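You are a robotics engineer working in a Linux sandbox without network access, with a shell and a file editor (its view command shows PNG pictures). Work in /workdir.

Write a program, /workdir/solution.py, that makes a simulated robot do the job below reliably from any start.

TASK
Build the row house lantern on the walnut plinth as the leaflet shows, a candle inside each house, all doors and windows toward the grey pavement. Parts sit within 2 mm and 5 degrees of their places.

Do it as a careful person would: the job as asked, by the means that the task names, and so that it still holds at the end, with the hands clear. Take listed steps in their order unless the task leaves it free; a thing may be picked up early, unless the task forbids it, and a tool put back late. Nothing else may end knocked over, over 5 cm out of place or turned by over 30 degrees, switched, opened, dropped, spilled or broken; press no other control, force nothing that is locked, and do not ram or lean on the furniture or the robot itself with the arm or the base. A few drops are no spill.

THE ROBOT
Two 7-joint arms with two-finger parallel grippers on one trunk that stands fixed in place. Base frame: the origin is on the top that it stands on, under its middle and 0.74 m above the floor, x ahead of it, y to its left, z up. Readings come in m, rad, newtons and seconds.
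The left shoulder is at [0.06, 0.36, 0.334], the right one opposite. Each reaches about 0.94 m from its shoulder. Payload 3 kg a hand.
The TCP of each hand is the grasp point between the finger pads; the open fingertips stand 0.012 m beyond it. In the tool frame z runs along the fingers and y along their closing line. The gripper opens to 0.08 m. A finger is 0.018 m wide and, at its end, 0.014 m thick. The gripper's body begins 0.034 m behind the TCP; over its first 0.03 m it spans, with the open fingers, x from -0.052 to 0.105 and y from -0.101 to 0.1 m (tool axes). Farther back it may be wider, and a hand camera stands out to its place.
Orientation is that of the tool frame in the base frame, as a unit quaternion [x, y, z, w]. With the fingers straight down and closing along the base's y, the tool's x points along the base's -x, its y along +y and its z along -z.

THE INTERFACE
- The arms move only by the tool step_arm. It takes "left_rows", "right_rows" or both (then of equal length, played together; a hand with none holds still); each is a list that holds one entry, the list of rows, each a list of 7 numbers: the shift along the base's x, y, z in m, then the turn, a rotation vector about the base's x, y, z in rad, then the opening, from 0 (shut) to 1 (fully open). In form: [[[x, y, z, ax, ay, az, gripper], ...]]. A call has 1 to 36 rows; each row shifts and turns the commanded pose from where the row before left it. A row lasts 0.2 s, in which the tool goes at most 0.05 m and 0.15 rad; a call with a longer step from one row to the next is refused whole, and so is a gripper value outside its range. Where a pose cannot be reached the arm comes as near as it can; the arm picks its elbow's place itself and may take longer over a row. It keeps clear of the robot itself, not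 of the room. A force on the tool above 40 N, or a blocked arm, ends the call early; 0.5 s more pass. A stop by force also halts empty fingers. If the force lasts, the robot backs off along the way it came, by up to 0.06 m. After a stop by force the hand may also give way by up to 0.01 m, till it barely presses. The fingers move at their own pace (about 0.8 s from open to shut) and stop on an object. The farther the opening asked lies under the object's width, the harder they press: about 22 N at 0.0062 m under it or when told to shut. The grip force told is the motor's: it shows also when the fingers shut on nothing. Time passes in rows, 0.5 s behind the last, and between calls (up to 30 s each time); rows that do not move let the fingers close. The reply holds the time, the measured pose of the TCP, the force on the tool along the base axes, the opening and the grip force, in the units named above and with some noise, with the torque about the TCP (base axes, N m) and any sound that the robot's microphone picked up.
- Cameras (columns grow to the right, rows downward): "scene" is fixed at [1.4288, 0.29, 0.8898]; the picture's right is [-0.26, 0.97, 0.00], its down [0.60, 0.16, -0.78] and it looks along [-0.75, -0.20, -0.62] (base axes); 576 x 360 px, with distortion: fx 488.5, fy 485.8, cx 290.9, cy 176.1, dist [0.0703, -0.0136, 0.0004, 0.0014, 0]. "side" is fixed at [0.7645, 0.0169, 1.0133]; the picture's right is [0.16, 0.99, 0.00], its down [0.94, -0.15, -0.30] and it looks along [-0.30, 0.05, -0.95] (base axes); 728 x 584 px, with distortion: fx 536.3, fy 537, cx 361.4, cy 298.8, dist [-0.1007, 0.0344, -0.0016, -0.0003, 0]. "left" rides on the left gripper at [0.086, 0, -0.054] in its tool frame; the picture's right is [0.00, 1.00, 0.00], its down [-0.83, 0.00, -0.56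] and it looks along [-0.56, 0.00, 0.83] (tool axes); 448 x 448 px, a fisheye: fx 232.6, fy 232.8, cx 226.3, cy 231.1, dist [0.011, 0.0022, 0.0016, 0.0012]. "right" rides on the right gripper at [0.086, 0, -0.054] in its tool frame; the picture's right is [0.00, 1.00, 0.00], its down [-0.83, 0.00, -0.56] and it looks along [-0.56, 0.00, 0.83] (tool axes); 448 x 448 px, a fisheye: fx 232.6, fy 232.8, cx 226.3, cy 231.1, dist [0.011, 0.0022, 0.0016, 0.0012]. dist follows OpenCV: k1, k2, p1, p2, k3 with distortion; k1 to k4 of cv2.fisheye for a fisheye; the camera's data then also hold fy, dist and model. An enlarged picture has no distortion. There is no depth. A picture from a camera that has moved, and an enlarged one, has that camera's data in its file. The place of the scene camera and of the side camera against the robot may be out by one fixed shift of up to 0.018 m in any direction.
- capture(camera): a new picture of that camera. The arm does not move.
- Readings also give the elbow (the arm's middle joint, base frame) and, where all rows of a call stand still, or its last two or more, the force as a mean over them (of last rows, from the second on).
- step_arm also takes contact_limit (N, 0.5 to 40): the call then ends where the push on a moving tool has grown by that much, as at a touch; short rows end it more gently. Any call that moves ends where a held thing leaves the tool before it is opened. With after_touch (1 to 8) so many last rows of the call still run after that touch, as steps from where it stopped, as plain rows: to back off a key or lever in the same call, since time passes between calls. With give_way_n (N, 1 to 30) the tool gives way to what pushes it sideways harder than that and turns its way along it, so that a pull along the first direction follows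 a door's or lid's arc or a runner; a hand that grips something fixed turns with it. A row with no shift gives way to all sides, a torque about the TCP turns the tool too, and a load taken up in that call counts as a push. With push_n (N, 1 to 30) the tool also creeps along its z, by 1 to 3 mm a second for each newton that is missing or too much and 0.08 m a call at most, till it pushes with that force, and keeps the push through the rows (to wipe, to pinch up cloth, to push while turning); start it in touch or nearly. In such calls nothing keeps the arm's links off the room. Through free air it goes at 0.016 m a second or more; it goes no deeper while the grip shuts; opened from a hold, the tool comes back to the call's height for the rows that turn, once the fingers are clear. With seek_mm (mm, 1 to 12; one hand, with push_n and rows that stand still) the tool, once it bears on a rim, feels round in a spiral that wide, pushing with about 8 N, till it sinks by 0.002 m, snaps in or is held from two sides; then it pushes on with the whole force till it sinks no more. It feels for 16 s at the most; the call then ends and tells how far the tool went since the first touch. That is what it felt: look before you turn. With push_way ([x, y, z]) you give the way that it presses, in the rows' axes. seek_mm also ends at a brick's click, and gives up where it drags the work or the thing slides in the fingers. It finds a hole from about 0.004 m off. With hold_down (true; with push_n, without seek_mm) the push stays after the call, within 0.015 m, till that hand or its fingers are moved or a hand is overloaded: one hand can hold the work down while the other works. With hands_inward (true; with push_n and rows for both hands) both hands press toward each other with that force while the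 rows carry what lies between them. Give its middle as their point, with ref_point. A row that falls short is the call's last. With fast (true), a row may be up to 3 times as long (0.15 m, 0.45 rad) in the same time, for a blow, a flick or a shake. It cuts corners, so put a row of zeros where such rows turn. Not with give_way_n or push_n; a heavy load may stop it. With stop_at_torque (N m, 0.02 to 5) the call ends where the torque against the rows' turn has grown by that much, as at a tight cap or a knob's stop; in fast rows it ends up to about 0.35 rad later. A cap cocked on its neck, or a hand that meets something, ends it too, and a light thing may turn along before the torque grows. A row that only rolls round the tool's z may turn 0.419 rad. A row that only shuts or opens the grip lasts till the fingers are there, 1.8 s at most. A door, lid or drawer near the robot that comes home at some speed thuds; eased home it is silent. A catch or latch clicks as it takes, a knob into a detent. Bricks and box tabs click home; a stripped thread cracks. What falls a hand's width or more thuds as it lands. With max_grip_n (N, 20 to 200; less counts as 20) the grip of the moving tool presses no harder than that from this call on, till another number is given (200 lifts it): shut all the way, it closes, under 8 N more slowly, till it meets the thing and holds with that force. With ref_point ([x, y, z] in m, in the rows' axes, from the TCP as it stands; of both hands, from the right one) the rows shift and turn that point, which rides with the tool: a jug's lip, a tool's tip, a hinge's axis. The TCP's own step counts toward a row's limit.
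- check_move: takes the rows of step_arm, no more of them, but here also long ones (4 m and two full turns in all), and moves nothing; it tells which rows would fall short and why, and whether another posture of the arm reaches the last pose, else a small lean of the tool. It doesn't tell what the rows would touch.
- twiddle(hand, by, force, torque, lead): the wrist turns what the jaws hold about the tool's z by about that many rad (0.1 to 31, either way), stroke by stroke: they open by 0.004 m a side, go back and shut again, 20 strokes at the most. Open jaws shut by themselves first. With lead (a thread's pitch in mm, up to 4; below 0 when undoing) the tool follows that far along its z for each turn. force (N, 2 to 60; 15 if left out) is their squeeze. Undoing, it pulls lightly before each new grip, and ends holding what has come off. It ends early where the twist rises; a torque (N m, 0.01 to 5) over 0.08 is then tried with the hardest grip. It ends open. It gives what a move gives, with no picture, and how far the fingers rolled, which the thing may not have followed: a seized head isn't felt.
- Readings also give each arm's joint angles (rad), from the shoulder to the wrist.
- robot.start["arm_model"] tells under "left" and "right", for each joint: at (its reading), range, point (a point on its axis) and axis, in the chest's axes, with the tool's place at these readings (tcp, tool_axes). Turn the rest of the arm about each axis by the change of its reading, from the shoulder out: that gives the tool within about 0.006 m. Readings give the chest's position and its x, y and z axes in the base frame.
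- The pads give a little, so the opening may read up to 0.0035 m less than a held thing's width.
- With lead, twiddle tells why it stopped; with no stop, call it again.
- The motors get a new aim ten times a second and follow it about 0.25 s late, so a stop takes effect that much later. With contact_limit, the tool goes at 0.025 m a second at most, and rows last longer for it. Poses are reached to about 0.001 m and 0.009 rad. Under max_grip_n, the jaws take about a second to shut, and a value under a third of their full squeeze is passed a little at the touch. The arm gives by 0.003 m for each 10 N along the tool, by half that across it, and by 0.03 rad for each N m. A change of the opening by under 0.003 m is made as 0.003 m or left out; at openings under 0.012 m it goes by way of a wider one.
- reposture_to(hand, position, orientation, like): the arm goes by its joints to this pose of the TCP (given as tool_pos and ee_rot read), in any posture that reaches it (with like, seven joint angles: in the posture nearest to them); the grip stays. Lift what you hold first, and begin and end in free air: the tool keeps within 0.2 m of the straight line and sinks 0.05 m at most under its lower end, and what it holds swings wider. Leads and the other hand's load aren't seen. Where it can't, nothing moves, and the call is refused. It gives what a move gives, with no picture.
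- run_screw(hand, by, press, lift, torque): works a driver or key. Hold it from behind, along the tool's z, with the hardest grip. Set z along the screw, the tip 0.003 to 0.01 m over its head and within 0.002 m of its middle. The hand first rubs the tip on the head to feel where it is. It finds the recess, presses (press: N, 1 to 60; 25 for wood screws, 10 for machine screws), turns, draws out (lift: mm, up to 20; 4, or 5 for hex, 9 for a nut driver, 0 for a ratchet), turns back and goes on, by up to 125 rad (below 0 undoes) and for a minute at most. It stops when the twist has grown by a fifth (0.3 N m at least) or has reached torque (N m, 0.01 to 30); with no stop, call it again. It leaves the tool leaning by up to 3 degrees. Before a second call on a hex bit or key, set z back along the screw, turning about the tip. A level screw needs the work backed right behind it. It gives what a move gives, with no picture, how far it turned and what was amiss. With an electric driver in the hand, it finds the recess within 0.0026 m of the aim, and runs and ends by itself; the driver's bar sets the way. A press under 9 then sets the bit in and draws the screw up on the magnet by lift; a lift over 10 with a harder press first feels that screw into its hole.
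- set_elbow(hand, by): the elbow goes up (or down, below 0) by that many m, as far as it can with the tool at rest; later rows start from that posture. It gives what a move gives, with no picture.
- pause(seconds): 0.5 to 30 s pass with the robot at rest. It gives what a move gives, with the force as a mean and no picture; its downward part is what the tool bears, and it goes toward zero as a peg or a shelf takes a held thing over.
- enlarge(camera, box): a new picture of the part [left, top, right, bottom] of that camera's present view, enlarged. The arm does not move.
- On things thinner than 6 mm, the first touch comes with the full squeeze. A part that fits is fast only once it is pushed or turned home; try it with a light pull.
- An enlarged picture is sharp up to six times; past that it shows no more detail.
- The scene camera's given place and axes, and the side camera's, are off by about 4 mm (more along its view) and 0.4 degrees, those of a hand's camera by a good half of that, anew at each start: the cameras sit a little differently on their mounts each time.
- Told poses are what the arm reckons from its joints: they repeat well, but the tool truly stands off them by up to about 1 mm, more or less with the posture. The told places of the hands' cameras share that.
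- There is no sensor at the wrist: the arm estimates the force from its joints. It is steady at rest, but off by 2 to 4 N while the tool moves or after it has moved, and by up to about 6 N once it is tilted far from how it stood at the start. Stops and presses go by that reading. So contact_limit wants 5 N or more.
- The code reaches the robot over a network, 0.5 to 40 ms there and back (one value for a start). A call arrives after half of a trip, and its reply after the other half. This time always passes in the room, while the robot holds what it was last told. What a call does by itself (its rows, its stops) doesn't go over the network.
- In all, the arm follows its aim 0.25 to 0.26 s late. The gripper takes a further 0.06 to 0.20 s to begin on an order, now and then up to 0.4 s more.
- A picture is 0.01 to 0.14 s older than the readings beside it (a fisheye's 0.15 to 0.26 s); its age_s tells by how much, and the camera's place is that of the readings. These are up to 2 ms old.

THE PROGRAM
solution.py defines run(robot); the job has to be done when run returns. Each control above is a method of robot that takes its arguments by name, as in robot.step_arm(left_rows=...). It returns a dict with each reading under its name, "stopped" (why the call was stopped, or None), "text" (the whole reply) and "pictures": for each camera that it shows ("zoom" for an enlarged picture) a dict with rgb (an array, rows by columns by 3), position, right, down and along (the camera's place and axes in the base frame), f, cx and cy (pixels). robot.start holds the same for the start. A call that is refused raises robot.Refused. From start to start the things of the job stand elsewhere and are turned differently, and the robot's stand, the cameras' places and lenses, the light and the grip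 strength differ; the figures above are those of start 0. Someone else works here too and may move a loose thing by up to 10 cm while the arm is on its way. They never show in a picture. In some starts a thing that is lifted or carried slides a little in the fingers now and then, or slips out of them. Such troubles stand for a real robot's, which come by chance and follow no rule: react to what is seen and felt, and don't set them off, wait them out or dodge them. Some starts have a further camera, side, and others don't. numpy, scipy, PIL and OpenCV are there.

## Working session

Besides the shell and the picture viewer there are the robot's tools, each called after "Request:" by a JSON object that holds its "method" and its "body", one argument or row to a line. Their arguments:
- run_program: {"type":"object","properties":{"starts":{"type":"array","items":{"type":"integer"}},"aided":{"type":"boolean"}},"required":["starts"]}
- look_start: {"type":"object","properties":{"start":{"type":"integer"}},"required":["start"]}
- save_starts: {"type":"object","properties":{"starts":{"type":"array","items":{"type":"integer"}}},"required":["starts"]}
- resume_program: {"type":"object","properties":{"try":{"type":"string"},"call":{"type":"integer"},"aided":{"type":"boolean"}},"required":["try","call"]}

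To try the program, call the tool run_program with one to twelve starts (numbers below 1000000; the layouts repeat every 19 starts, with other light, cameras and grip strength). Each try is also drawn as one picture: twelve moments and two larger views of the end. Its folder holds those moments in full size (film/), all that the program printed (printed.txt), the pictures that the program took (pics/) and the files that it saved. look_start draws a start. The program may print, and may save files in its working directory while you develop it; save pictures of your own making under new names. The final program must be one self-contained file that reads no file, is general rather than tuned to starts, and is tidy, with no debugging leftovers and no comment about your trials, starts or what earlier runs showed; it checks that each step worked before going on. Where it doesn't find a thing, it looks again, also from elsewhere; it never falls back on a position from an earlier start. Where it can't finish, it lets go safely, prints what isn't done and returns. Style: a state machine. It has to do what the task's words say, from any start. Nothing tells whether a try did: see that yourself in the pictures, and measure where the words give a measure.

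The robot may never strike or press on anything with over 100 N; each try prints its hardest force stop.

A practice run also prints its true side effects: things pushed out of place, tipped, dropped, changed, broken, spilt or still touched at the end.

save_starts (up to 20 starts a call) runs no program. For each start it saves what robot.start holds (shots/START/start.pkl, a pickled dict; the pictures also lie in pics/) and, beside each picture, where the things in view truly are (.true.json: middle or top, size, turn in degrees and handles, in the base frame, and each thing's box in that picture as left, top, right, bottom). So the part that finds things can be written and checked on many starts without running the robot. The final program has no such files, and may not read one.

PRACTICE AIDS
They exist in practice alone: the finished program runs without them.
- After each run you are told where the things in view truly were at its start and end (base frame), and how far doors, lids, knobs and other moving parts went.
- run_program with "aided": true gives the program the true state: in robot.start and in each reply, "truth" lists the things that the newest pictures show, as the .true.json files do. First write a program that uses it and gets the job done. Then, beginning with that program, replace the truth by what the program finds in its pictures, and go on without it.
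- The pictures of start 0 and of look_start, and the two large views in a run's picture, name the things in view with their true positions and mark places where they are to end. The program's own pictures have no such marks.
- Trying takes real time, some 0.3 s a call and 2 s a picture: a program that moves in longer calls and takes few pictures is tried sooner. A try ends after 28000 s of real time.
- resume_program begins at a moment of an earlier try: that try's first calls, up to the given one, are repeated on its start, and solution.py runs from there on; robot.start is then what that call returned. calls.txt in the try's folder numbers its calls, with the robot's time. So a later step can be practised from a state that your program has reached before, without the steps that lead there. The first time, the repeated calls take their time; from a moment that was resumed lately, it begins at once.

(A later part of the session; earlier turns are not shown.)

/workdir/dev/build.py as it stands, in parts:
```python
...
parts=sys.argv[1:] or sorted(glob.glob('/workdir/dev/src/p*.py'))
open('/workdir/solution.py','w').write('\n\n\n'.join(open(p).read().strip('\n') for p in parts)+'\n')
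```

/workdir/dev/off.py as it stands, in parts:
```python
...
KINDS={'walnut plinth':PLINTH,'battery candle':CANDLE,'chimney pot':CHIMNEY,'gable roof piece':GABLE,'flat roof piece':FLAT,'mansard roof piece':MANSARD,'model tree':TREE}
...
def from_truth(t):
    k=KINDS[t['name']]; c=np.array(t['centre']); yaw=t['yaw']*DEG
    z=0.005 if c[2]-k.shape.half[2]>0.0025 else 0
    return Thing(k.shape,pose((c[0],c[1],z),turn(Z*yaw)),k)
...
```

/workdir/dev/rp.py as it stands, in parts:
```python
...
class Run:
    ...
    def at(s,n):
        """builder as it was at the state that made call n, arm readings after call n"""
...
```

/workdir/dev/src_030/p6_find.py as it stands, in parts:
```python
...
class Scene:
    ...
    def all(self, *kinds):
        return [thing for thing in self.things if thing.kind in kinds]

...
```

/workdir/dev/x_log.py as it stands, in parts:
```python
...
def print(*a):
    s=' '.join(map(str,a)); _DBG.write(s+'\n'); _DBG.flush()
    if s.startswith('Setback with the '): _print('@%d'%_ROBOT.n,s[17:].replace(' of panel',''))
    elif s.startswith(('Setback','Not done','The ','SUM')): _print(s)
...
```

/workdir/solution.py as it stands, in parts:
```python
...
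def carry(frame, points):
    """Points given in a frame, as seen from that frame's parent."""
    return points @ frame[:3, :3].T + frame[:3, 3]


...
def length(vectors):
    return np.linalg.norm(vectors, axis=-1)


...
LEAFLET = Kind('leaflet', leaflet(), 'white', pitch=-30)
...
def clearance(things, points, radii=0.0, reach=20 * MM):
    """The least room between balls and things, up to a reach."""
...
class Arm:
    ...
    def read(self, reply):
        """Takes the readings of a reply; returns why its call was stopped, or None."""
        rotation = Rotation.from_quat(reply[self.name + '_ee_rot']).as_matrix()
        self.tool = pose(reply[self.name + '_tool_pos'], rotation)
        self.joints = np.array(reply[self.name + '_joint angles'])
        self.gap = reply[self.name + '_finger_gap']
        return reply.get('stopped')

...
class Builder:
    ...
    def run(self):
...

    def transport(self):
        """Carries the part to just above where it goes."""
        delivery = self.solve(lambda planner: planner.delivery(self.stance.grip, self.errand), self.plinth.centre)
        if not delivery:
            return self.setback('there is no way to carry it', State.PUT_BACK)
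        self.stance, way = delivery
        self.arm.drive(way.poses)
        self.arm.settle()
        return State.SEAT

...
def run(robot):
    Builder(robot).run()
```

```bash
cd /workdir/dev; cat rp.py; cat ../runs/031_start203/pics/$(ls ../runs/031_start203/pics | grep json | sort -n | tail -1); sed -n 1,140p src/p5_see.py
```

```text
"""replay helper: rebuild the program's state at a call of a run"""
from off import *
for f in sorted(glob.glob('/workdir/dev/src/p8*.py')): exec(compile(open(f).read(),f,'exec'))
K={k.name:k for k in list(KINDS.values())+[TRAY,LEAFLET,PLINTH]}
def ortho_frame(f):
    U,_,V=np.linalg.svd(f[:3,:3]); return pose(f[:3,3],U@V)
class Run:
    def __init__(s,name):
        s.dir='/workdir/runs/'+name; s.d=pickle.load(open(s.dir+'/calls.pkl','rb')); s.log=s.d['log']; s.snaps=s.d['snaps']
        files=sorted(glob.glob(s.dir+'/pics/*_zoom.png'),key=lambda f:int(f.split('/')[-1].split('_')[0]))
        s.files=dict(zip([i+1 for i,l in enumerate(s.log) if l[0]=='enlarge' and isinstance(l[2],dict)],files))
    def at(s,n):
        """builder as it was at the state that made call n, arm readings after call n"""
        class R: start=s.d['start']; Refused=RuntimeError; check_move=staticmethod(lambda **k:{'text':''})
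        b=Builder(R); sn=[x for x in s.snaps if x['n']<n][-1]; b.snap=sn
        b.scene.things=[Thing(K[k].shape,ortho_frame(f),K[k]) for k,_,f in sn['things']]
        b.plinth=(b.scene.all(PLINTH) or [None])[0]
        b.placed={b.steps[i]:b.scene.things[j] for i,j in sn['placed'].items()}
        b.step=None if sn['step'] is None else b.steps[sn['step']]
        rep=[c for _,_,c,_ in s.log[:n] if isinstance(c,dict) and 'left_tool_pos' in c][-1]
        for a in b.arms:
            a.read(rep); c=b.cameras[a]; c.error,c.gains=sn['cams'][a.name]
        b.arm=b.arms[0]
        if sn['load']: k=K[sn['load'][0]]; b.arm.load=Thing(k.shape,sn['load'][1],k)
        b.truth=([c['truth'] for _,_,c,_ in s.log[:n] if isinstance(c,dict) and c.get('truth')] or [None])[-1]
        return b
    def pic(s,n,b=None):
        b=b or s.at(n); name,kw,c,_=s.log[n-1]; d=dict(c['pictures']['zoom']); d['rgb']=cv2.imread(s.files[n])[:,:,::-1].copy()
        a=b.arms[kw['camera']=='right']; return b,Picture(b.cameras[a],d)
{"position": [0.2654, -0.1385, 0.2429], "right": [-0.8433, 0.5374, -0.0017], "down": [0.3409, 0.5373, 0.7714], "along": [0.4154, 0.65, -0.6363], "f": 429.1, "cx": 222.0, "cy": 227.8, "age_s": 0.187}# ---------------------------------------------------------------- pictures

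# Each paint as the logs of brightness, red over green and green over blue, in a light
# that makes the table TABLE_COLOUR: three means, then three spreads.
TABLE_COLOUR = np.array([176.0, 166.0, 136.0])
PAINTS = {
    'table': (5.05, 0.06, 0.19, 0.18, 0.018, 0.024),
    'floor': (4.8, 0.07, 0.13, 0.15, 0.02, 0.025),
    'wood': (4.15, 0.35, 0.28, 0.4, 0.05, 0.05),
    'walnut': (3.95, 0.23, 0.23, 0.3, 0.05, 0.06),
    'white': (5.25, 0.0, 0.07, 0.3, 0.022, 0.033),
    'pale': (5.05, 0.12, 0.23, 0.25, 0.04, 0.05),
    'grey': (4.84, 0.0, 0.08, 0.15, 0.02, 0.03),
    'red': (4.1, 0.78, 0.25, 0.55, 0.18, 0.11),
    'teal': (4.25, -0.4, 0.08, 0.45, 0.14, 0.05),
    'yellow': (4.7, 0.22, 0.68, 0.4, 0.06, 0.16),
    'navy': (4.4, -0.09, -0.16, 0.3, 0.04, 0.06),
    'slate': (4.2, -0.03, 0.04, 0.45, 0.03, 0.04),
    'clay': (4.6, 0.53, 0.33, 0.35, 0.07, 0.06),
    'green': (4.3, -0.3, 0.53, 0.28, 0.08, 0.09),
}
BACKGROUND = ('table', 'wood', 'walnut', 'floor')
CAMERA_SLOPE = 34 * DEG
# The share of a thing's edges that a picture must bear out for each degree of belief.
CERTAIN, SURE, LIKELY, FAINT = 0.65, 0.5, 0.4, 0.3


def sample(image, pixels):
    pixels = np.asarray(pixels, np.float32)
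    return cv2.remap(image, pixels.reshape(len(pixels), -1, 2), None, cv2.INTER_LINEAR).reshape(
        pixels.shape[:-1] + image.shape[2:])


def camera_frame(data):
    axes = np.stack([data['right'], data['down'], data['along']], 1)
    return pose(data['position'], Rotation.from_matrix(axes).as_matrix())


class Picture:
    """An enlarged picture from a hand camera, and maps worked out from it, of which the latest are kept."""

    def __init__(self, camera, data):
        self.camera, self.told, self.rgb = camera, camera_frame(data), data['rgb']
        self.focus, self.middle = data['f'], np.array([data['cx'], data['cy']]) - 0.5
        arm = camera.arm
        self.tool = arm.tool
        self.hand = [Thing(FINGER, arm.tool @ frame) for frame in finger_frames(arm.gap)] + [Thing(PALM, arm.tool)]
        self.load = [arm.load.at(arm.tool @ arm.load.frame)] if arm.load else []

    @property
    def frame(self):
        return self.told @ self.camera.error

    @property
    def eye(self):
        return self.frame[:3, 3]

    def project(self, points):
        """The pixels of points, and their depths."""
        local = carry(inverse(self.frame), points)
        depths = np.maximum(local[..., 2], MM)
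        return local[..., :2] * (self.focus / depths)[..., None] + self.middle, depths

    def frames(self, points, border=4):
        pixels = self.project(points)[0]
        return ((pixels > border) & (pixels < np.array(self.rgb.shape[1::-1]) - 1 - border)).all(-1)

    def unhidden(self, points, covers):
        result, eye = np.ones(len(points), bool), self.eye
        for thing in self.hand + self.load + covers:
            result[result] = ~thing.hides(eye, points[result])
        return result

    def shows(self, points, covers):
        result = self.frames(points)
        result[result] = self.unhidden(points[result], covers)
        return result

    def grain(self, point):
        """The size of a pixel at a point."""
        return self.project(point)[1] / self.focus

    @property
    def balanced(self):
        return cv2.GaussianBlur((self.rgb * self.camera.gains).astype(np.float32), (0, 0), 0.8)

    @property
    @lru_cache(6)
    def tone(self):
        return np.sqrt(self.balanced + 10)

    @property
    @lru_cache(3)
    def colours(self):
        red, green, blue = cv2.split(np.log(self.balanced + 8))
        return np.stack([(red + green + blue) / 3, red - green, green - blue])

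    def likelihood(self, paint):
        mean, spread = np.float32(PAINTS[paint]).reshape(2, 3, 1, 1)
        return (1 + (((self.colours - mean) / spread) ** 2).sum(0) / 10) ** -6.5 / spread.prod()

    @cached_property
    def background(self):
        return 4 + sum(self.likelihood(paint) for paint in BACKGROUND)

    @lru_cache(16)
    def painted(self, paint):
        """For each pixel, the odds (0 to 1) that it shows a paint and not the background."""
        own = self.likelihood(paint)
        return own / (self.background + own * (paint not in BACKGROUND))

    @property
    @lru_cache(6)
    def thin_edges(self):
        """At each edge pixel, a vector at twice the angle of the edge's normal."""
        across, down = (cv2.Sobel(self.tone, cv2.CV_32F, k, 1 - k) / 8 for k in (1, 0))
        xx, xy, yy = dots(across, across), dots(across, down), dots(down, down)
        angle, strength = np.arctan2(2 * xy, xx - yy), np.hypot(2 * xy, xx - yy)
        grid = np.indices(strength.shape)[::-1].transpose(1, 2, 0)
        step = np.stack([np.cos(angle / 2), np.sin(angle / 2)], -1)
        crest = (strength >= sample(strength, grid + step)) & (strength > sample(strength, grid - step))
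        faint = max(0.1 ** 2, 10 * np.median(strength))
        weight = crest * strength / (strength + faint)
        return np.float32(np.stack([weight * np.cos(angle), weight * np.sin(angle)], -1))

    @lru_cache(12)
    def edges(self, grade):
        """The thin edges, spread over some pixels with their height kept; two grades double the spread."""
        blur = 2 ** (grade / 2)
        return cv2.GaussianBlur(self.thin_edges, (0, 0), blur) * np.float32(2.5 * blur)


class Camera:
    """A hand's camera.  error corrects its told place, gains its colours."""

    def __init__(self, arm):
        data = arm.robot.start['pictures'][arm.name]
        self.arm, self.focus, self.middle = arm, data['f'], np.array([data['cx'], data['cy']])
        self.size = np.array(data['rgb'].shape[1::-1])
        self.mount = inverse(arm.tool) @ camera_frame(data)
```

View /workdir/runs/032_start215/film.png

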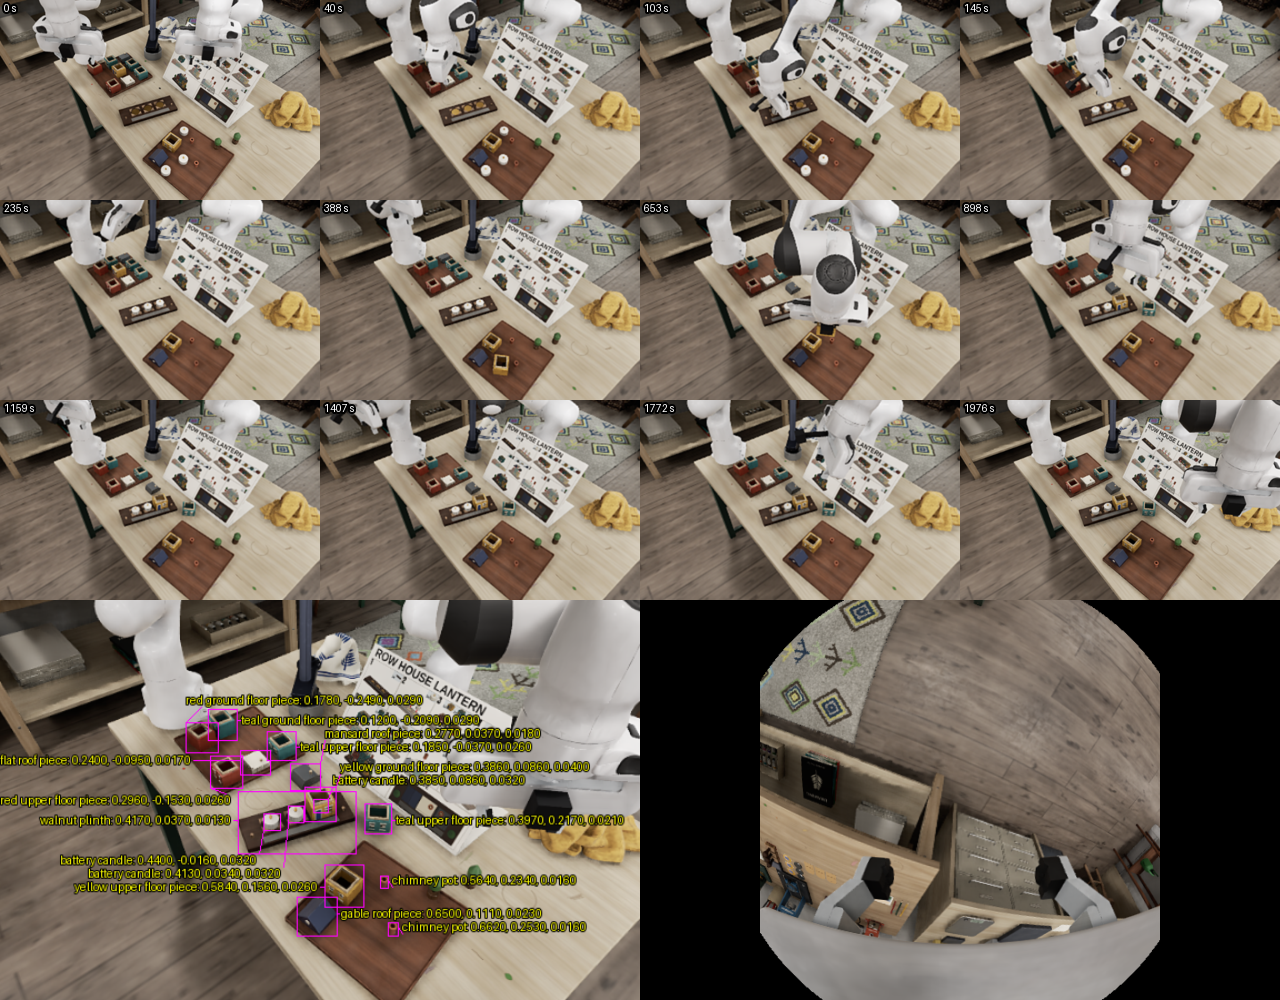

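```bash
cd /workdir/dev; cat src/p3_world.py; sed -n 60,147p src/p2_kit.py; cat off.py; cat x_log.py
```

```text
# ---------------------------------------------------------------- things and the room that they take

@dataclass(eq=False)
class Thing:
    """A shape at a pose in the base frame."""
    shape: Shape
    frame: np.ndarray
    kind: Kind = None

    @property
    def centre(self):
        return carry(self.frame, self.shape.centre)

    def at(self, frame):
        return Thing(self.shape, frame, self.kind)

    def distance(self, points, reach):
        """How far points lie from the thing, or the reach where they lie farther."""
        local = carry(inverse(self.frame), points)
        result = np.zeros(len(points)) + reach
        near = (np.abs(local - self.shape.centre) - self.shape.half).max(1) < reach
        if near.any():
            result[near] = np.minimum(result[near], self.shape.distance(local[near]))
        return result

    def hides(self, eye, points):
        rays, towards = unit(points - eye), self.centre - eye
        result = length(towards - (rays @ towards)[:, None] * rays) < self.shape.radius
        if result.any():
            back = inverse(self.frame)
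            result[result] = self.shape.crossed(carry(back, eye), carry(back, points[result]))
        return result


def clearance(things, points, radii=0.0, reach=20 * MM):
    """The least room between balls and things, up to a reach."""
    radii = np.zeros(len(points)) + radii
    low, high = (points - radii[:, None]).min(0), (points + radii[:, None]).max(0)
    for thing in things:
        span = np.abs(thing.frame[:3, :3]) @ thing.shape.half + reach
        if (thing.centre + span > low).all() and (thing.centre - span < high).all():
            reach = min(reach, (thing.distance(points, radii + reach) - radii).min())
    return reach


def fixture(lofts, x=0.0, y=0.0):
    return Thing(Shape(lofts, 1.0), pose((x, y, 0)))


def column(profile, x=0.0):
    return lathed([(0, profile[0][1]), *profile, (0, profile[-1][1])], '-', x)


TABLE = fixture([block((-1500, 1500), (-1500, 1500), (-200, 0))])
MAST = fixture([column([(52, 0), (52, 64), (32, 64), (32, 113), (18, 113), (18, 900)]),
                block((-74, 77), (-30, 30), (92, 114)), column([(41, 92), (41, 130)], -74)])
PEDESTAL = column([(105, 0), (105, 140), (76, 140), (76, 260), (90, 260), (90, 760)])

FINGER = Shape([loft([[(x * a, y, z) for x, y in ((1, 0), (1, thick), (-1, thick), (-1, 0))] for a, thick, z in (
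    (0, 0, -34), (10.5, 26, -34), (10.5, 26, -24), (9, 14, 1), (9, 14, 12), (0, 0, 12))], '-')], 2.5 * MM)
PALM = Shape([boxy([(0, 0, -125), (32, 102, -125), (32, 102, -85), (20, 102, -45), (18, 100, -34), (0, 0, -34)], '-'),
              block((-52, -28), (-16, 16), (-80, -43)), block((-30, 30), (-88, 88), (-160, -125))], 6 * MM)
CAMERA_BODY = Shape([block((78, 112), (-16, 16), (-80, -46)), block((30, 90), (-10, 10), (-100, -70))], 5 * MM)
HAND_CORNERS = np.concatenate([PALM.vertices, CAMERA_BODY.vertices])
PAD_CENTRE, WIDE_OPEN = 3.25 * MM, 80 * MM


def finger_frames(gap):
    return [pose(side * gap / 2 * Y, turn(Z * np.pi * (side < 0))) for side in (1, -1)]


def hand_points(gap):
    """Points on the hand's surface in the tool frame; those of the fingers come first."""
    return np.concatenate([carry(frame, FINGER.hull) for frame in finger_frames(gap)] + [PALM.hull, CAMERA_BODY.hull])


def hand_turn(azimuth, tilt=0.0):
    """Fingers down and camera toward an azimuth; a tilt about the closing line raises the camera."""
    return turn(azimuth * Z) @ np.diag([1.0, -1, -1]) @ turn(tilt * Y)


def hand_azimuth(frame):
    return np.arctan2(frame[0, 1], -frame[1, 1])
                  facade(-9, 4.2, 10, 21, 'white', 1), facade(9, 4.2, 10, 21, 'white', 1)])


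def candle():
    return Shape([lathed([(0, 0), (17.5, 0), (17.5, 16.6), (0, 16.6)], 'white'),
                  lathed([(0, 17), (1.5, 17), (4, 22), (0.8, 31.5), (0, 31.5)], 'yellow', sides=12)])


def chimney_pot():
    return Shape([lathed([(4.5, 0), (7, 0), (7, 18), (8, 18), (8, 22), (4.5, 22), (4.5, 0)],
                         'clay clay clay clay clay -', sides=20)], 1.5 * MM)


def tree():
    return Shape([lathed([(0, 0), (12, 0), (12, 14), (4, 14), (4, 26), (6.5, 26), (13, 33), (13, 48), (3, 64), (0, 64)],
                         '- - - - green green green green green', sides=20)])


def wedge(x, i, j):
    """One of the four corners of the socket at x."""
    def ring(inset, z):
        a, b, leg = 23.1 - inset, 21.1 - inset, 18 - 3.4 * inset
        return [(x + i * u, ROW + j * v, z) for u, v in ((a, b), (a - leg, b), (a, b - leg))][::i * j]
    rings = [ring(0, SLAB), ring(0, SLAB + 3.8), ring(1.2, SLAB + 5)]
    return loft([[np.mean(rings[0], 0)] * 3, *rings, [np.mean(rings[-1], 0)] * 3], 'pale')


def plinth():
    rounding = [(1.4, 0), (0.3, 0.5), (0, 1.6), (0, SLAB - 1.6), (0.3, SLAB - 0.5), (1.4, SLAB)]
    lofts = [boxy([(0, 0, 0), *((125 - inset, 45 - inset, z) for inset, z in rounding), (0, 0, SLAB)], 'walnut'),
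             block((-87.3, 87.3), (-42.2, -25.2), (SLAB, SLAB + 1.3), 'grey')]
    for x in (-PITCH, 0, PITCH):
        lofts.append(patch([(x + a, ROW + b, SLAB + DISC) for a, b in circle(17.5, 24)], 'yellow'))
        lofts += [wedge(x, i, j) for i in (-1, 1) for j in (-1, 1)]
    return Shape(lofts + [peg(*where) for where in TREE_PEGS], 3 * MM)


def tray():
    """The outside of a tray, and its floor and rims as its bulk."""
    a, b, height = 126, 123, 12
    rims = [block((-a - 1, a + 1), side * np.array([b - 8, b + 1]), (0, height)) for side in (-1, 1)]
    rims += [block(side * np.array([a - 8, a + 1]), (-b - 1, b + 1), (0, height)) for side in (-1, 1)]
    return Shape([block((-a, a), (-b, b), (0, height - 1), 'wood')], 8 * MM,
                 rims + [block((-a, a), (-b, b), (0, TRAY_FLOOR))])


def leaflet():
    """The leaflet's face with its dark view from above, and the board with its stand as its bulk."""
    sheet, panel = (patch([(xs[i], y, zs[j]) for i, j in ((0, 0), (1, 0), (1, 1), (0, 1))], paint)
                    for xs, y, zs, paint in (((-211, 211), 0, (0, 305), 'white'), ((11, 191), -0.5, (13, 77), '-')))
    board, stand = block((-213, 213), (-1, 40), (0, 308)), block((-213, 213), (0, 130), (0, 120))
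    return Shape([sheet, panel], 10 * MM, [board, stand])


def holds(height, shifts=(), heights=(), across=None, endwise=None):
    """Where the pads may lie, the best first: closing axis (x, y, z are 0, 1, 2), shift along the face, height."""
    along = [(0, height)] + [(0, z) for z in heights] + [(s * x, height) for x in shifts for s in (-1, 1)]
    crosswise = [] if across is None else [(0, x, z - height + across) for x, z in along]
    ends = [] if endwise is None else [(2, s * 7, endwise) for s in (-1, 1)]
    return [(1, x, z) for x, z in along] + crosswise + ends


class Kind:
    """A sort of thing.

    paint is the colour that picks it out, pads says where it may be held, a spun one is round,
    and pitch is its turn about its x as it stands.
    """

    def __init__(self, name, shape, paint, pads=(), spun=False, width=2 * DEPTH, pitch=0):
        self.name, self.shape, self.paint, self.pads, self.spun = name, shape, paint, pads, spun
        self.widths, self.stand = (2 * WIDTH * MM, width * MM, 2 * shape.half[2]), turn(pitch * DEG * X)


COLOURS = ('red', 'teal', 'yellow')
GROUND = {paint: Kind(f'{paint} ground floor', ground_floor(paint), paint, holds(33, (11, 19), (37, 22, 10), 33))
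          for paint in COLOURS}
UPPER = {paint: Kind(f'{paint} upper floor', upper_floor(paint), paint, holds(27, (11, 19), (31, 18, 10), 27))
         for paint in COLOURS}
GABLE = Kind('gable roof', gable_roof(), 'navy', holds(15, (9,), (18, 21), 12))
FLAT = Kind('flat roof', flat_roof(), 'white', holds(12.5, (11, 19), (15, 17.5, 7), 12.5))
MANSARD = Kind('mansard roof', mansard_roof(), 'slate', holds(17, (10,), (20, 23), 12))
CANDLE = Kind('candle', candle(), 'white', holds(17, (), (19.5, 8)), True, 35)
CHIMNEY = Kind('chimney pot', chimney_pot(), 'clay', holds(17, (3.5, 5.5, 7), (21, 13, 6), endwise=11), True, 16)
TREE = Kind('tree', tree(), 'green', holds(42, (4,), (47, 36), endwise=32), True, 26)
PLINTH = Kind('plinth', plinth(), 'walnut')
TRAY = Kind('tray', tray(), 'wood')
LEAFLET = Kind('leaflet', leaflet(), 'white', pitch=-30)
"""offline: rebuild Picture objects from a log.pkl"""
from util import *
import sys,time
_loadsample=None
for f in sorted(glob.glob('/workdir/dev/src/p[0-7]*.py')): exec(compile(open(f).read(),f,'exec'))
KINDS={'walnut plinth':PLINTH,'battery candle':CANDLE,'chimney pot':CHIMNEY,'gable roof piece':GABLE,'flat roof piece':FLAT,'mansard roof piece':MANSARD,'model tree':TREE}
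for c in COLOURS: KINDS[c+' ground floor piece']=GROUND[c]; KINDS[c+' upper floor piece']=UPPER[c]
def from_truth(t):
    k=KINDS[t['name']]; c=np.array(t['centre']); yaw=t['yaw']*DEG
    z=0.005 if c[2]-k.shape.half[2]>0.0025 else 0
    return Thing(k.shape,pose((c[0],c[1],z),turn(Z*yaw)),k)
def load(path):
    d=pickle.load(open(path,'rb'))
    class R: start=d['start']
    arm=Arm(R,'left'); cam=Camera(arm); pics={}
    for z in d['log']:
        arm.tool,arm.gap=z['tool'],z['gap']; pics.setdefault(z['tag'],[]).append(Picture(cam,z))
    pts=square(0.3,30)+(0.42,0.05,0); cam.balance(pics['wide'],pts)
    return cam,pics,d['truth']
def draw(pic,things,z=1,covers=None):
    im=cv2.resize(np.clip(pic.balanced,0,255).astype(np.uint8),None,fx=z,fy=z)
    for t in things:
        o=Outline.of(t,pic,(lambda p:pic.frames(p)) if t in pic.hand else (lambda p:pic.shows(p,[c for c in (things if covers is None else covers) if c is not t and c not in pic.hand])))
        for u in (pic.project(o.points)[0]+.5)*z-.5: cv2.circle(im,tuple(int(round(v*8)) for v in u),5,(0,255,255),-1,cv2.LINE_AA,3)
    return im[::-1,::-1]
LOGS=sorted(glob.glob('/workdir/runs/00[89]*/log.pkl'))
import pickle as _pk, time as _time, traceback as _tb
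_DBG=open('debug.txt','w'); _print=print
def print(*a):
    s=' '.join(map(str,a)); _DBG.write(s+'\n'); _DBG.flush()
    if s.startswith('Setback with the '): _print('@%d'%_ROBOT.n,s[17:].replace(' of panel',''))
    elif s.startswith(('Setback','Not done','The ','SUM')): _print(s)
def _say(*a): print('   ',*a)
class _Log:
    def __init__(s,robot): s.r=robot; s.start=robot.start; s.Refused=robot.Refused; s.log=[]; s.n=0; s.t=0; s.truth={}
    def __getattr__(s,name):
        f=getattr(s.r,name)
        def call(**kw):
            s.n+=1; t=_time.time()
            try: rep=f(**kw)
            except s.Refused as e: s.log.append((name,kw,str(e),0)); raise
            c=dict(rep); c['pictures']={k:{a:b for a,b in v.items() if a!='rgb'} for k,v in rep.get('pictures',{}).items()}
            s.t=rep.get('time',s.t); s.last=rep
            if rep.get('stopped'): _say('stopped@%d:'%s.n,str(rep['stopped'])[8:90])
            if name=='check_move' and 'would fall short' in rep['text']: _say('refused way@%d'%s.n)
            s.log.append((name,kw,c,_time.time()-t)); return rep
        return call
def _fs(fit): return 'e%.2f p%.2f s%.0f'%(fit.edges,fit.paint,fit.seen*1e3)
def _err(thing):
    tr=[t for t in (getattr(_ROBOT,'last',{}).get('truth') or [])]
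    if not tr: return ''
    t=min(tr,key=lambda t:length(np.array(t['centre'])-thing.centre)); d=(thing.frame[:3,3]-np.array(t['centre']))[:2]*1e3
    if length(d)>30: return ''
    return 'err %.1f %.1f y%.1f'%(*d,0 if thing.kind.spun else wrapped(heading(thing.frame)-t['yaw']*DEG)/DEG)
def _wrap(owner,name,after):
    f=getattr(owner,name) if not isinstance(owner,dict) else owner[name]
    def g(*a,**k):
        r=f(*a,**k); after(r,*a); return r
    if isinstance(owner,dict): owner[name]=g
    else: setattr(owner,name,g)
_wrap(Builder,'refit',lambda r,b,t,p,*a:_say('refit@%d'%_ROBOT.n,t.kind.name,_fs(r),'moved',((r.thing.frame-t.frame)[:3,3]*1e3).round(1),_err(r.thing)))
_wrap(globals(),'settle_held',lambda r,t,p:_say('held@%d'%_ROBOT.n,_fs(r),'moved',((r.thing.frame-t.frame)[:3,3]@p.tool[:3,:3]*1e3).round(1),'turn %.1f'%(mismatch(r.thing,t.frame)[2]/DEG),_err(r.thing)))
for _n in ('examine','examine_freely'): _wrap(Scene,_n,lambda r,s,k,spot,pics,c,_n=_n:(_STATE=='inspect' or _n!='examine') and _say('%s@%d'%(_n,_ROBOT.n),r.thing.kind.name,len(pics),_fs(r),'lean %.0f'%(lean(r.thing.frame)/DEG),_err(r.thing)))
_wrap(Builder,'follow_build',lambda r,b,*a:_say('build@%d'%_ROBOT.n,r,_err(b.plinth)))
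_wrap(Arm,'feel_down',lambda r,a,*x:_say('feel %.1f'%(r*1e3),'force',_ROBOT.last.get(a.name+'_contact_force')))
#_wrap(globals(),'mismatch',lambda r,*a:_STATE=='verify' and _say('mismatch %.2f %.2f mm %.1f deg'%(r[0]*1e3,r[1]*1e3,r[2]/DEG),((inverse(a[1])@a[0].frame)[:2,3]*1e3).round(1)))
_wrap(Arm,'trim',lambda r,a,e:_say('trim',((a.tool-e)[:3,3]*1e3).round(1)))
def _gauge(b,pictures,f=Builder.gauge):
    e0=b.camera.error; r=f(b,pictures); d=inverse(e0)@b.camera.error; P=r[b.plinth].frame
    if b.placed:
        _say('gauge@%d'%_ROBOT.n,len(pictures),'views cam',(d[:3,3]*1e3).round(1),(turn_between(np.eye(3),d[:3,:3])/DEG).round(2),'plinth e%.2f'%Fit.of(r[b.plinth],pictures,b.scene.others(b.plinth),MM).edges,_err(r[b.plinth]))
        _say(' '.join('%d(%.1f %.1f z%.1f y%.1f e%.0f)'%(i,*((inverse(P@s.place)@r[b.placed[s]].frame)[:3,3]*1e3),0 if s.kind.spun else heading(inverse(P)@r[b.placed[s]].frame)/DEG,100*Fit.of(r[b.placed[s]],pictures,b.scene.others(b.placed[s]),MM).edges) for i,s in enumerate(b.steps) if b.placed.get(s) in r and len(b.above(s))<2))
    return r
Builder.gauge=_gauge
def _bundle(cam,things,pics):
    n=6+4*len(things)+6*len(pics); F=np.zeros(n); F[:3]=(2*MM)**-2; F[3:6]=(.2*DEG)**-2
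    for k,t in enumerate(things): F[6+4*k:10+4*k]=np.array([5*MM,5*MM,1*MM,(.01 if t.kind.spun else 5)*DEG])**-2
    o=6+4*len(things)
    for i in range(len(pics)): F[o+6*i:o+6*i+6]=[(.5*MM)**-2]*3+[(.04*DEG)**-2]*3
    moved=np.zeros(n)
    for reach in (2,1.5,1,.7,.5,.5):
        M=np.diag(F); g=-F*moved
        for i,p in enumerate(pics):
            for k,t in enumerate(things):
                ol=Outline.of(t,p,lambda P:p.shows(P,[c for c in things if c is not t]))
                if len(ol.points)<8: continue
                off,w=ol.offsets(p,reach*MM); J=np.zeros((len(off),n)); J[:,6+4*k:10+4*k]=ol.leverage(t.centre)[:,[0,1,2,5]]
                J[:,:6]=J[:,o+6*i:o+6*i+6]=-ol.leverage(p.eye)@np.kron(np.eye(2),p.frame[:3,:3]); M+=J.T*w@J; g+=J.T*w@off
        s=np.linalg.solve(M,g); moved+=s
        for k,t in enumerate(things): a=s[6+4*k:10+4*k]; t.frame=nudged(t.frame,np.r_[a[:3],0,0,a[3]],t.centre)
        cam.error=cam.error@pose(s[:3],turn(s[3:6]))
        for i,p in enumerate(pics): a=s[o+6*i:o+6*i+6]; p.told=p.told@cam.error@pose(a[:3],turn(a[3:]))@inverse(cam.error)
    return moved[:6]
def _measure(b):
    cam=b.camera; pics=[]; c=b.plinth.centre+.04*Z
    for az in (-90,-135,180,135,90,45,0,-45):
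        if b.go_to([cam.viewpoint(c,heading(b.plinth.frame)+az*DEG,sl*DEG,d) for d in(.3,.36,.45) for sl in(50,40,28)]): pics.append(cam.picture_of(c,.145))
    steps=[s for s in b.steps if s in b.placed and s.kind is not CANDLE]; things=[b.plinth]+[b.placed[s] for s in steps]
    m=_bundle(cam,things,pics); print('MEASURE',len(pics),'views; camera',(m[:3]*1e3).round(1),(m[3:]/DEG).round(2))
    for s in steps:
        e=inverse(b.plinth.frame@s.place)@b.placed[s].frame
        _WORST.append((round(length(e[:2,3])*1e3,1),round(e[2,3]*1e3,1),s.kind.name))
        print('OFF %-20s %d %5.1f %5.1f %5.1f yaw %4.1f'%(s.kind.name,s.panel,*(e[:3,3]*1e3),0 if s.kind.spun else heading(e)/DEG))
_finish=Builder.finish; _WORST=[]; _CPU=[0]
def _fin(b):
    try:
        if b.placed and not b.arm.load: _measure(b)
    except Exception: _tb.print_exc()
    return _finish(b)
Builder.finish=_fin
_STATE=None; _T0=_time.time(); _SNAP=[]
def _snapshot(b): return dict(n=_ROBOT.n,state=_STATE,things=[(t.kind.name,t.kind is PLINTH,t.frame.copy()) for t in b.scene.things],cams={a.name:(c.error.copy(),c.gains) for a,c in b.cameras.items()},
    load=b.arm and b.arm.load and (b.arm.load.kind.name,b.arm.load.frame.copy()),step=b.step and b.steps.index(b.step),placed={b.steps.index(s):b.scene.things.index(t) for s,t in b.placed.items() if t in b.scene.things})
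def _state(name):
    f=getattr(Builder,name)
    def g(b):
        global _STATE
        _STATE=name; _SNAP.append(_snapshot(b)); t=_time.process_time()
        try: r=f(b)
        except (ValueError,cv2.error): _tb.print_exc(); raise
        cpu=_time.process_time()-t; _CPU.append(cpu)
        extra=''
        if name=='choose': extra='== %s'%b.step
        if name=='plan' and r is State.APPROACH: s=b.stance; extra='%s final=%s az%.0f tilt%.0f gap%.0f at %s'%(b.arm.name,b.errand.final,hand_azimuth(s.tool)/DEG,np.arcsin(s.tool[2,0])/DEG,s.gap*1e3,inverse(s.grip.frame)[:3,3].round(3))
        if name=='grasp': extra='gap %.1f'%(b.arm.gap*1e3)
        if name in('survey','take_stock'): extra='%d things'%len(b.scene.things)
        if name=='calibrate': extra='%s %s'%((b.camera.error[:3,3]*1e3).round(1),(turn_between(np.eye(3),b.camera.error[:3,:3])/DEG).round(2))
        if extra or cpu>5: print('%s>%s n%d t%.0f real%.0f cpu%.0f %s'%(name,r.name,_ROBOT.n,_ROBOT.t,_time.time()-_T0,cpu,extra))
        return r
    setattr(Builder,name,g)
for _s in State:
    if _s is not State.DONE: _state(_s.name.lower())
_run=run
def run(robot):
    global _ROBOT
    _ROBOT=p=_Log(robot)
    try: _run(p)
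    finally:
        import resource; print('SUM calls %d t %.0f real %.0f maxcpu %.0f rss %.0f worst %s'%(p.n,p.t,_time.time()-_T0,max(_CPU),resource.getrusage(0).ru_maxrss/1024,' '.join(map(str,max(_WORST,default=())))))
        _pk.dump(dict(start=robot.start,log=p.log,snaps=_SNAP),open('calls.pkl','wb'))
```

```bash
cd /workdir/dev; cat t_chain.py; cat moves.py; sed -n 1,174p src/p6_find.py | grep -n "def \|class "; sed -n '/def floor/,/def search/p' src/p6_find.py | head -70
```

```text
"""errand chains for tumbled parts, planner only"""
from rp import *
import os
RESTS={'floor':[(Y,90),(X,90),(X,180)],'gable':[(Y,137),(X,90)],'flat':[(X,175),(Y,90)],'mansard':[(X,167),(Y,116),(X,-90)],'candle':[(Y,90),(Y,139)],'chimney':[(Y,87),(Y,180)],'tree':[(Y,88)]}
rng=np.random.default_rng(int(sys.argv[1]))
for name in sys.argv[2:]:
    r=Run(name); done=set()
    for sn in r.snaps:
        if sn['state']!='plan' or sn['step'] in done or sn['step'] in (1,2,4,5,7,8): continue
        done.add(sn['step']); snaps=r.snaps; r.snaps=[sn|{'n':0}]; b=r.at(sn['n']); r.snaps=snaps
        kind=b.step.kind; key=[k for k in RESTS if k in kind.name][0]; axis,angle=RESTS[key][rng.integers(len(RESTS[key]))]
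        part=b.part=[t for t in b.scene.all(kind) if t not in b.placed.values()][0]; c0=part.centre
        for _ in range(200):
            part.frame=b.scene.resting(kind,turn(rng.uniform(0,6.3)*Z)@turn(axis*angle*DEG),c0+rng.normal(0,.02,3)).frame
            if clearance(b.scene.others(part),carry(part.frame,part.shape.hull)+.6*MM*Z)>0: break
        else: print('no room'); continue
        if os.environ.get('ONLY','') not in kind.name: continue
        out=[]; t0=time.process_time(); c0=part.centre
        for it in range(6):
            ans=None
            for k,e in enumerate(b.errands()):
                for arm in b.arms:
                    for po in arm.postures(e.part.centre):
                        ans=ans or Planner(arm,b.scene.others(e.part),po,it).transfer(e)
                    if ans: break
                if ans: break
            if not ans: out.append('NONE'); break
            f=ans[1].frame; out.append('%s%s%d'%(arm.name[0],'' if e.part is part else '*',lean(f)/DEG+.5) if not e.final else arm.name[0]+'F')
            if e.final: break
            k=e.part.kind; R=f[:3,:3]; H=lambda R:-((k.shape.vertices-k.shape.centre)@R[2]).min()
            if e.part is part:
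                rise=carry(f,k.shape.vertices)[:,2].min()-b.scene.floor(e.part.at(f).centre)
                out[-1]+='^'*int(rise>.01); ax=unit(np.cross(Z,R[:,2])+1e-9)
                while True:
                    c=min([R,turn(ax*DEG)@R,turn(-ax*DEG)@R],key=H)
                    if c is R: break
                    R=c
            e.part.frame=b.scene.resting(k,R,e.part.at(f).centre).frame
        if 'NONE' in out: pickle.dump((name,sn['n'],[(t.kind.name,t.frame) for t in b.scene.things],b.scene.things.index(part)),open('/tmp/none_%s_%d.pkl'%(name[-2:],sn['step']),'wb'))
        print(name[-2:],kind.name[:12],'XY'[int(axis[1])],angle,c0[:2].round(2),' '.join(out),'%.0fs'%(time.process_time()-t0),flush=True)
"""moves.py RUN [from to]: when things moved while not held"""
import pickle,sys,numpy as np
d=pickle.load(open('/workdir/runs/%s/calls.pkl'%sys.argv[1],'rb')); log=d['log']
a,b=(int(sys.argv[2]),int(sys.argv[3])) if len(sys.argv)>3 else (0,len(log))
last=None; out=[]
for i,(n,kw,c,dt) in enumerate(log):
    if isinstance(c,dict) and c.get('truth'):
        cur=[(t['name'],np.array(t['centre']),t['yaw']) for t in c['truth']]
        if last and a<=i+1<=b:
            for name,p,yaw in cur:
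                old=[q for m,q,_ in last if m==name]
                if old:
                    q=min(old,key=lambda q:np.linalg.norm(q-p))
                    if np.linalg.norm(q-p)>0.0025 and (len(sys.argv)>3 or c.get('left_grasp_force',0)<5): out.append('%d %s %s %s>%s y%.0f'%(i+1,n,name,q,p,yaw))
        last=cur
print('\n'.join(out[:25]))
6:def look_alikes(kind):
11:def rivals(thing):
19:def best(fits):
23:def best_views(pictures, point, radius, covers, count=2):
30:def tilts(kind):
37:class Scene:
40:    def __init__(self, fixtures):
43:    def all(self, *kinds):
46:    def others(self, *things):
49:    def floor(self, points):
57:    def resting(self, kind, rotation, spot):
62:    def grounded(self, thing):
68:    def spots(self, kind, pictures, covers):
87:    def examine(self, kind, spot, pictures, covers):
95:        def settled(thing, play):
105:    def examine_freely(self, kind, spot, pictures, covers):
111:        def settled(thing):
123:    def candidates(self, kind, pictures, count):
130:    def search(self, kind, pictures, wanted, bar):
144:    def recheck(self, things, pictures, bar=LIKELY):
152:    def admit(self, fit):
161:    def free_spots(self, part, near, count=4):
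    def floor(self, points):
        """The height of what a part would stand on at these points."""
        heights = np.zeros(points.shape[:-1])
        for thing in self.all(TRAY, PLINTH):
            inside = (np.abs(carry(inverse(thing.frame), points))[..., :2] < thing.shape.half[:2]).all(-1)
            heights[inside] = (TRAY_FLOOR if thing.kind is TRAY else SLAB) * MM
        return heights

    def resting(self, kind, rotation, spot):
        """A thing of a kind that lies in this turn with its middle over a spot."""
        height = self.floor(spot) * bool(kind.pads) - (kind.shape.vertices @ rotation[2]).min()
        return Thing(kind.shape, pose([*(spot - rotation @ kind.shape.centre)[:2], height], rotation), kind)

    def grounded(self, thing):
        """The thing set down on what is under it, unless it is so far above that something else must bear it."""
        corners = carry(thing.frame, thing.shape.vertices)
        gap = (corners[:, 2] - self.floor(corners)).min()
        return thing.at(shifted(thing.frame, -gap * Z)) if abs(gap) < 4 * MM else thing

    def spots(self, kind, pictures, covers):
        """The free spots where the pictures show a blob of a kind's paint, the likeliest first."""
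        step = max(4 * MM, kind.shape.radius / 12)
        count = int(WORK_REACH / step)
        height = 4 * MM + kind.shape.half[2] * (0.5 if kind is LEAFLET else 1.2)
        grid = square(count * step, count) + WORK_MIDDLE + height * Z
        votes, views = np.zeros((2, len(grid)), np.float32)
        for picture in pictures:
            shown = picture.shows(grid, covers)
            if shown.any():
                votes[shown] += sample(picture.painted(kind.paint), picture.project(grid[shown])[0])
                views[shown] += 1
        share = (votes / np.maximum(views, 1)).reshape(2 * count + 1, -1)
        near, far = (cv2.GaussianBlur(share, (0, 0), k * kind.shape.half[:2].max() / step) for k in (0.55, 1.4))
        heat = near - 0.9 * far
        peaks = np.flatnonzero((heat == cv2.dilate(heat, np.ones((5, 5)))) & (heat > 0.04))
        solids = [thing for thing in covers if thing.kind not in (TRAY, PLINTH)]
        return [spot for spot in grid[peaks[np.argsort(-heat.flat[peaks])]] if clearance(solids, spot[None]) > 6 * MM]

    def examine(self, kind, spot, pictures, covers):
        """The best fit near a spot for a thing that stands upright, turned any way."""
        size = kind.shape.radius
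        reach, steps = max(0.6 * size, 16 * MM), 1 if kind.spun else 40 if size > 0.1 else 36
        shifts = square(reach, 7)
        shifts[:, 2] = (self.floor(spot + shifts) - self.floor(spot)) * bool(kind.pads)
        frames = [self.resting(kind, turn(k * 2 * np.pi / steps * Z) @ kind.stand, spot).frame for k in range(steps)]

        def settled(thing, play):
            thing = self.resting(thing.kind, thing.frame[:3, :3], thing.centre)
            return Fit.of(settle(thing, pictures, covers, play), pictures, covers)

        guesses = matches(Thing(kind.shape, frames[0], kind), frames, shifts, pictures, covers, reach / 11)
        fit = best(settled(guess, reach / 4) for guess in itertools.islice(guesses, 4))
        if fit.edges < 0.6 * LIKELY:
            return fit
        return best([fit] + [settled(rival, 5 * MM) for rival in rivals(fit.thing)])

    def examine_freely(self, kind, spot, pictures, covers):
        """The best fit near a spot, in pictures from two sides, for a part that may lie or lean any way."""
        reach, fits = max(0.6 * kind.shape.radius, 16 * MM), []
        frames = [self.resting(kind, turn(angle * DEG * Z) @ tilt, spot).frame
                  for tilt in tilts(kind) for angle in range(0, 360, 15)]

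        def settled(thing):
            return Fit.of(settle_freely(thing, pictures, covers), pictures, covers)

        for picture in pictures:
            guesses = matches(Thing(kind.shape, frames[0], kind), frames, square(reach, 7), [picture], covers,
                              reach / 11, apart=30 * DEG)
            for guess in itertools.islice(guesses, 8):
                depths = np.arange(-15, 36, 2)[:, None] * MM * unit(picture.eye - guess.centre)
```

```bash
cd /workdir/runs/032_start215; grep -n -i "repost" calls.txt | cut -c1-150 | head -40; sed -n 1,3p calls.txt | cut -c1-300
```

```text
2:2 3.8 s reposture_to
3:3 7.1 s reposture_to
334:334 454.2 s reposture_to
383:383 552.8 s reposture_to
470:470 698.6 s reposture_to
690:690 1004.4 s reposture_to
717:717 1044.6 s reposture_to
1012:1012 1520.1 s reposture_to
1039:1039 1561.2 s reposture_to
1304:1304 1976.3 s reposture_to
1 1.4 s step_arm
2 3.8 s reposture_to
3 7.1 s reposture_to
```

```bash
cd /workdir/dev; cat > t_moves.py <<'E'
"""moves of loose parts by the other worker in aided runs"""
from rp import *
import os
for d in sorted(glob.glob('/workdir/runs/0[23]*/calls.pkl')):
    name=d.split('/')[-2]; src=open(os.path.dirname(d)+'/solution.py').read()
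    if '_FAULT' in src or 'fault' in src.split('def run(robot)')[1].lower(): continue
    r=Run(name); last=None
    for i,(n,kw,c,dt) in enumerate(r.log):
        if not(isinstance(c,dict) and c.get('truth')): continue
        cur=c['truth']; sn=[s for s in r.snaps if s['n']<=i][-1]
        if last:
            known=last
            for t in cur:
                old=[q for q in known if q['name']==t['name']]
                if not old or t['name'] not in KINDS: continue
                q=min(old,key=lambda q:length(np.subtract(q['centre'],t['centre']))); dd=np.subtract(t['centre'],q['centre'])
                gone=not any(u['name']==t['name'] and length(np.subtract(u['centre'],q['centre']))<.003 for u in cur)
                if .008<length(dd)<.11 and gone and t['centre'][2]<.031 and q['centre'][2]<.031 and sn['state'] not in('seat','release','transport','verify') and not sn['load']:
                    b=r.at(i+1); me=from_truth(t); oth=[from_truth(u) for u in cur if u is not t and u['name'] in KINDS]
                    room=clearance(oth,carry(me.frame,me.shape.hull),reach=.06)
                    print(name[4:],i+1,sn['state'],t['name'][:13],np.round(q['centre'],3)[:2],'d',(dd*1e3).round(),'dyaw %.0f'%(t['yaw']-q['yaw']),'room %.0f'%(room*1e3),'fix %.0f'%(1e3*clearance(b.scene.fixtures+b.scene.all(LEAFLET),carry(me.frame,me.shape.hull),reach=.2)))
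        last=cur
E
OMP_NUM_THREADS=1 timeout 550 python3 t_moves.py 2>&1 | tail -70; sed -n '/def free_spots/,$p' src/p6_find.py
```

```text
start7 544 grasp teal upper fl [ 0.171 -0.14 ] d [52. 35.  0.] dyaw 0 room 15 fix 120
start11 238 grasp teal ground f [ 0.116 -0.213] d [ 27. -13.   0.] dyaw 0 room 14 fix 19
start16 194 grasp red ground fl [ 0.237 -0.221] d [-49. -24.   0.] dyaw -3 room 10 fix 38
start19 102 grasp battery candl [0.488 0.301] d [34. 40.  0.] dyaw 0 room 60 fix 91
start20 264 approach yellow ground [ 0.226 -0.198] d [-49. -41.   0.] dyaw 1 room 22 fix 35
start22 102 grasp battery candl [0.672 0.219] d [-26.   9.   0.] dyaw -1 room 31 fix 200
start22 103 grasp battery candl [0.646 0.228] d [-41.  14.   0.] dyaw 0 room 36 fix 188
start36 526 approach mansard roof  [ 0.076 -0.165] d [ 33. -36.   0.] dyaw -4 room 60 fix 24
start23 64 approach battery candl [0.696 0.123] d [-23. -46.   0.] dyaw 1 room 48 fix 200
start23 65 approach battery candl [0.673 0.077] d [-14. -29.   0.] dyaw 0 room 58 fix 200
start25 157 grasp battery candl [0.699 0.143] d [-12.  85.   0.] dyaw 1 room 9 fix 200
start27 136 grasp battery candl [0.658 0.191] d [-48.  16.   0.] dyaw 0 room 16 fix 200
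start62 100 grasp battery candl [0.571 0.266] d [76. 29.  0.] dyaw -1 room 60 fix 200
start65 64 approach battery candl [0.486 0.245] d [20. 24.  0.] dyaw 1 room 38 fix 105
start66 69 grasp battery candl [0.521 0.21 ] d [63. 26.  0.] dyaw 0 room 28 fix 141
start67 129 approach battery candl [0.474 0.521] d [-29. -43.   0.] dyaw 4 room 60 fix 129
start67 130 approach battery candl [0.445 0.478] d [-6. -9.  0.] dyaw 0 room 60 fix 119
start91 197 approach battery candl [0.716 0.222] d [-51.  23.   0.] dyaw 2 room 35 fix 200
start81 314 grasp red upper flo [ 0.307 -0.143] d [-41. -30.   0.] dyaw 0 room 17 fix 143
start82 101 grasp battery candl [0.647 0.204] d [68. 22.  0.] dyaw -3 room 34 fix 200
start85 258 approach yellow ground [ 0.225 -0.199] d [-58. -63.   0.] dyaw -3 room 30 fix 12
start88 337 approach red upper flo [ 0.297 -0.131] d [-18.  -4.   0.] dyaw 0 room 16 fix 180
start88 338 approach red upper flo [ 0.279 -0.135] d [-12.  -3.   0.] dyaw 0 room 9 fix 170
    def free_spots(self, part, near, count=4):
        """Level spots amid the things on the table where a part has most room, close to a point."""
        corners = np.concatenate([carry(thing.frame, thing.shape.vertices) for thing in self.things])
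        outline = cv2.convexHull(np.float32(corners[corners[:, 2] < 20 * MM, :2]))
        grid = square(0.4, 20) + near * (1, 1, 0)
        grid = grid[[cv2.pointPolygonTest(outline, point[:2].tolist(), True) > 30 * MM for point in grid]]
        heights = self.floor(grid[:, None] + square(max(part.shape.radius, 45 * MM), 2))
        grid = grid[(np.ptp(heights, axis=1) == 0) & (heights[:, 0] < SLAB * MM)]
        solids = [thing for thing in self.others(part) if thing.kind is not TRAY]
        room, spots = np.min([thing.distance(grid + 15 * MM * Z, 0.12) for thing in solids], 0), []
        for i in np.argsort(0.2 * length(grid - near) - room):
            if room[i] > part.shape.radius + 5 * MM and all(length(grid[i] - spot) > 0.09 for spot in spots):
                spots.append(grid[i])
        return spots[:count]
```

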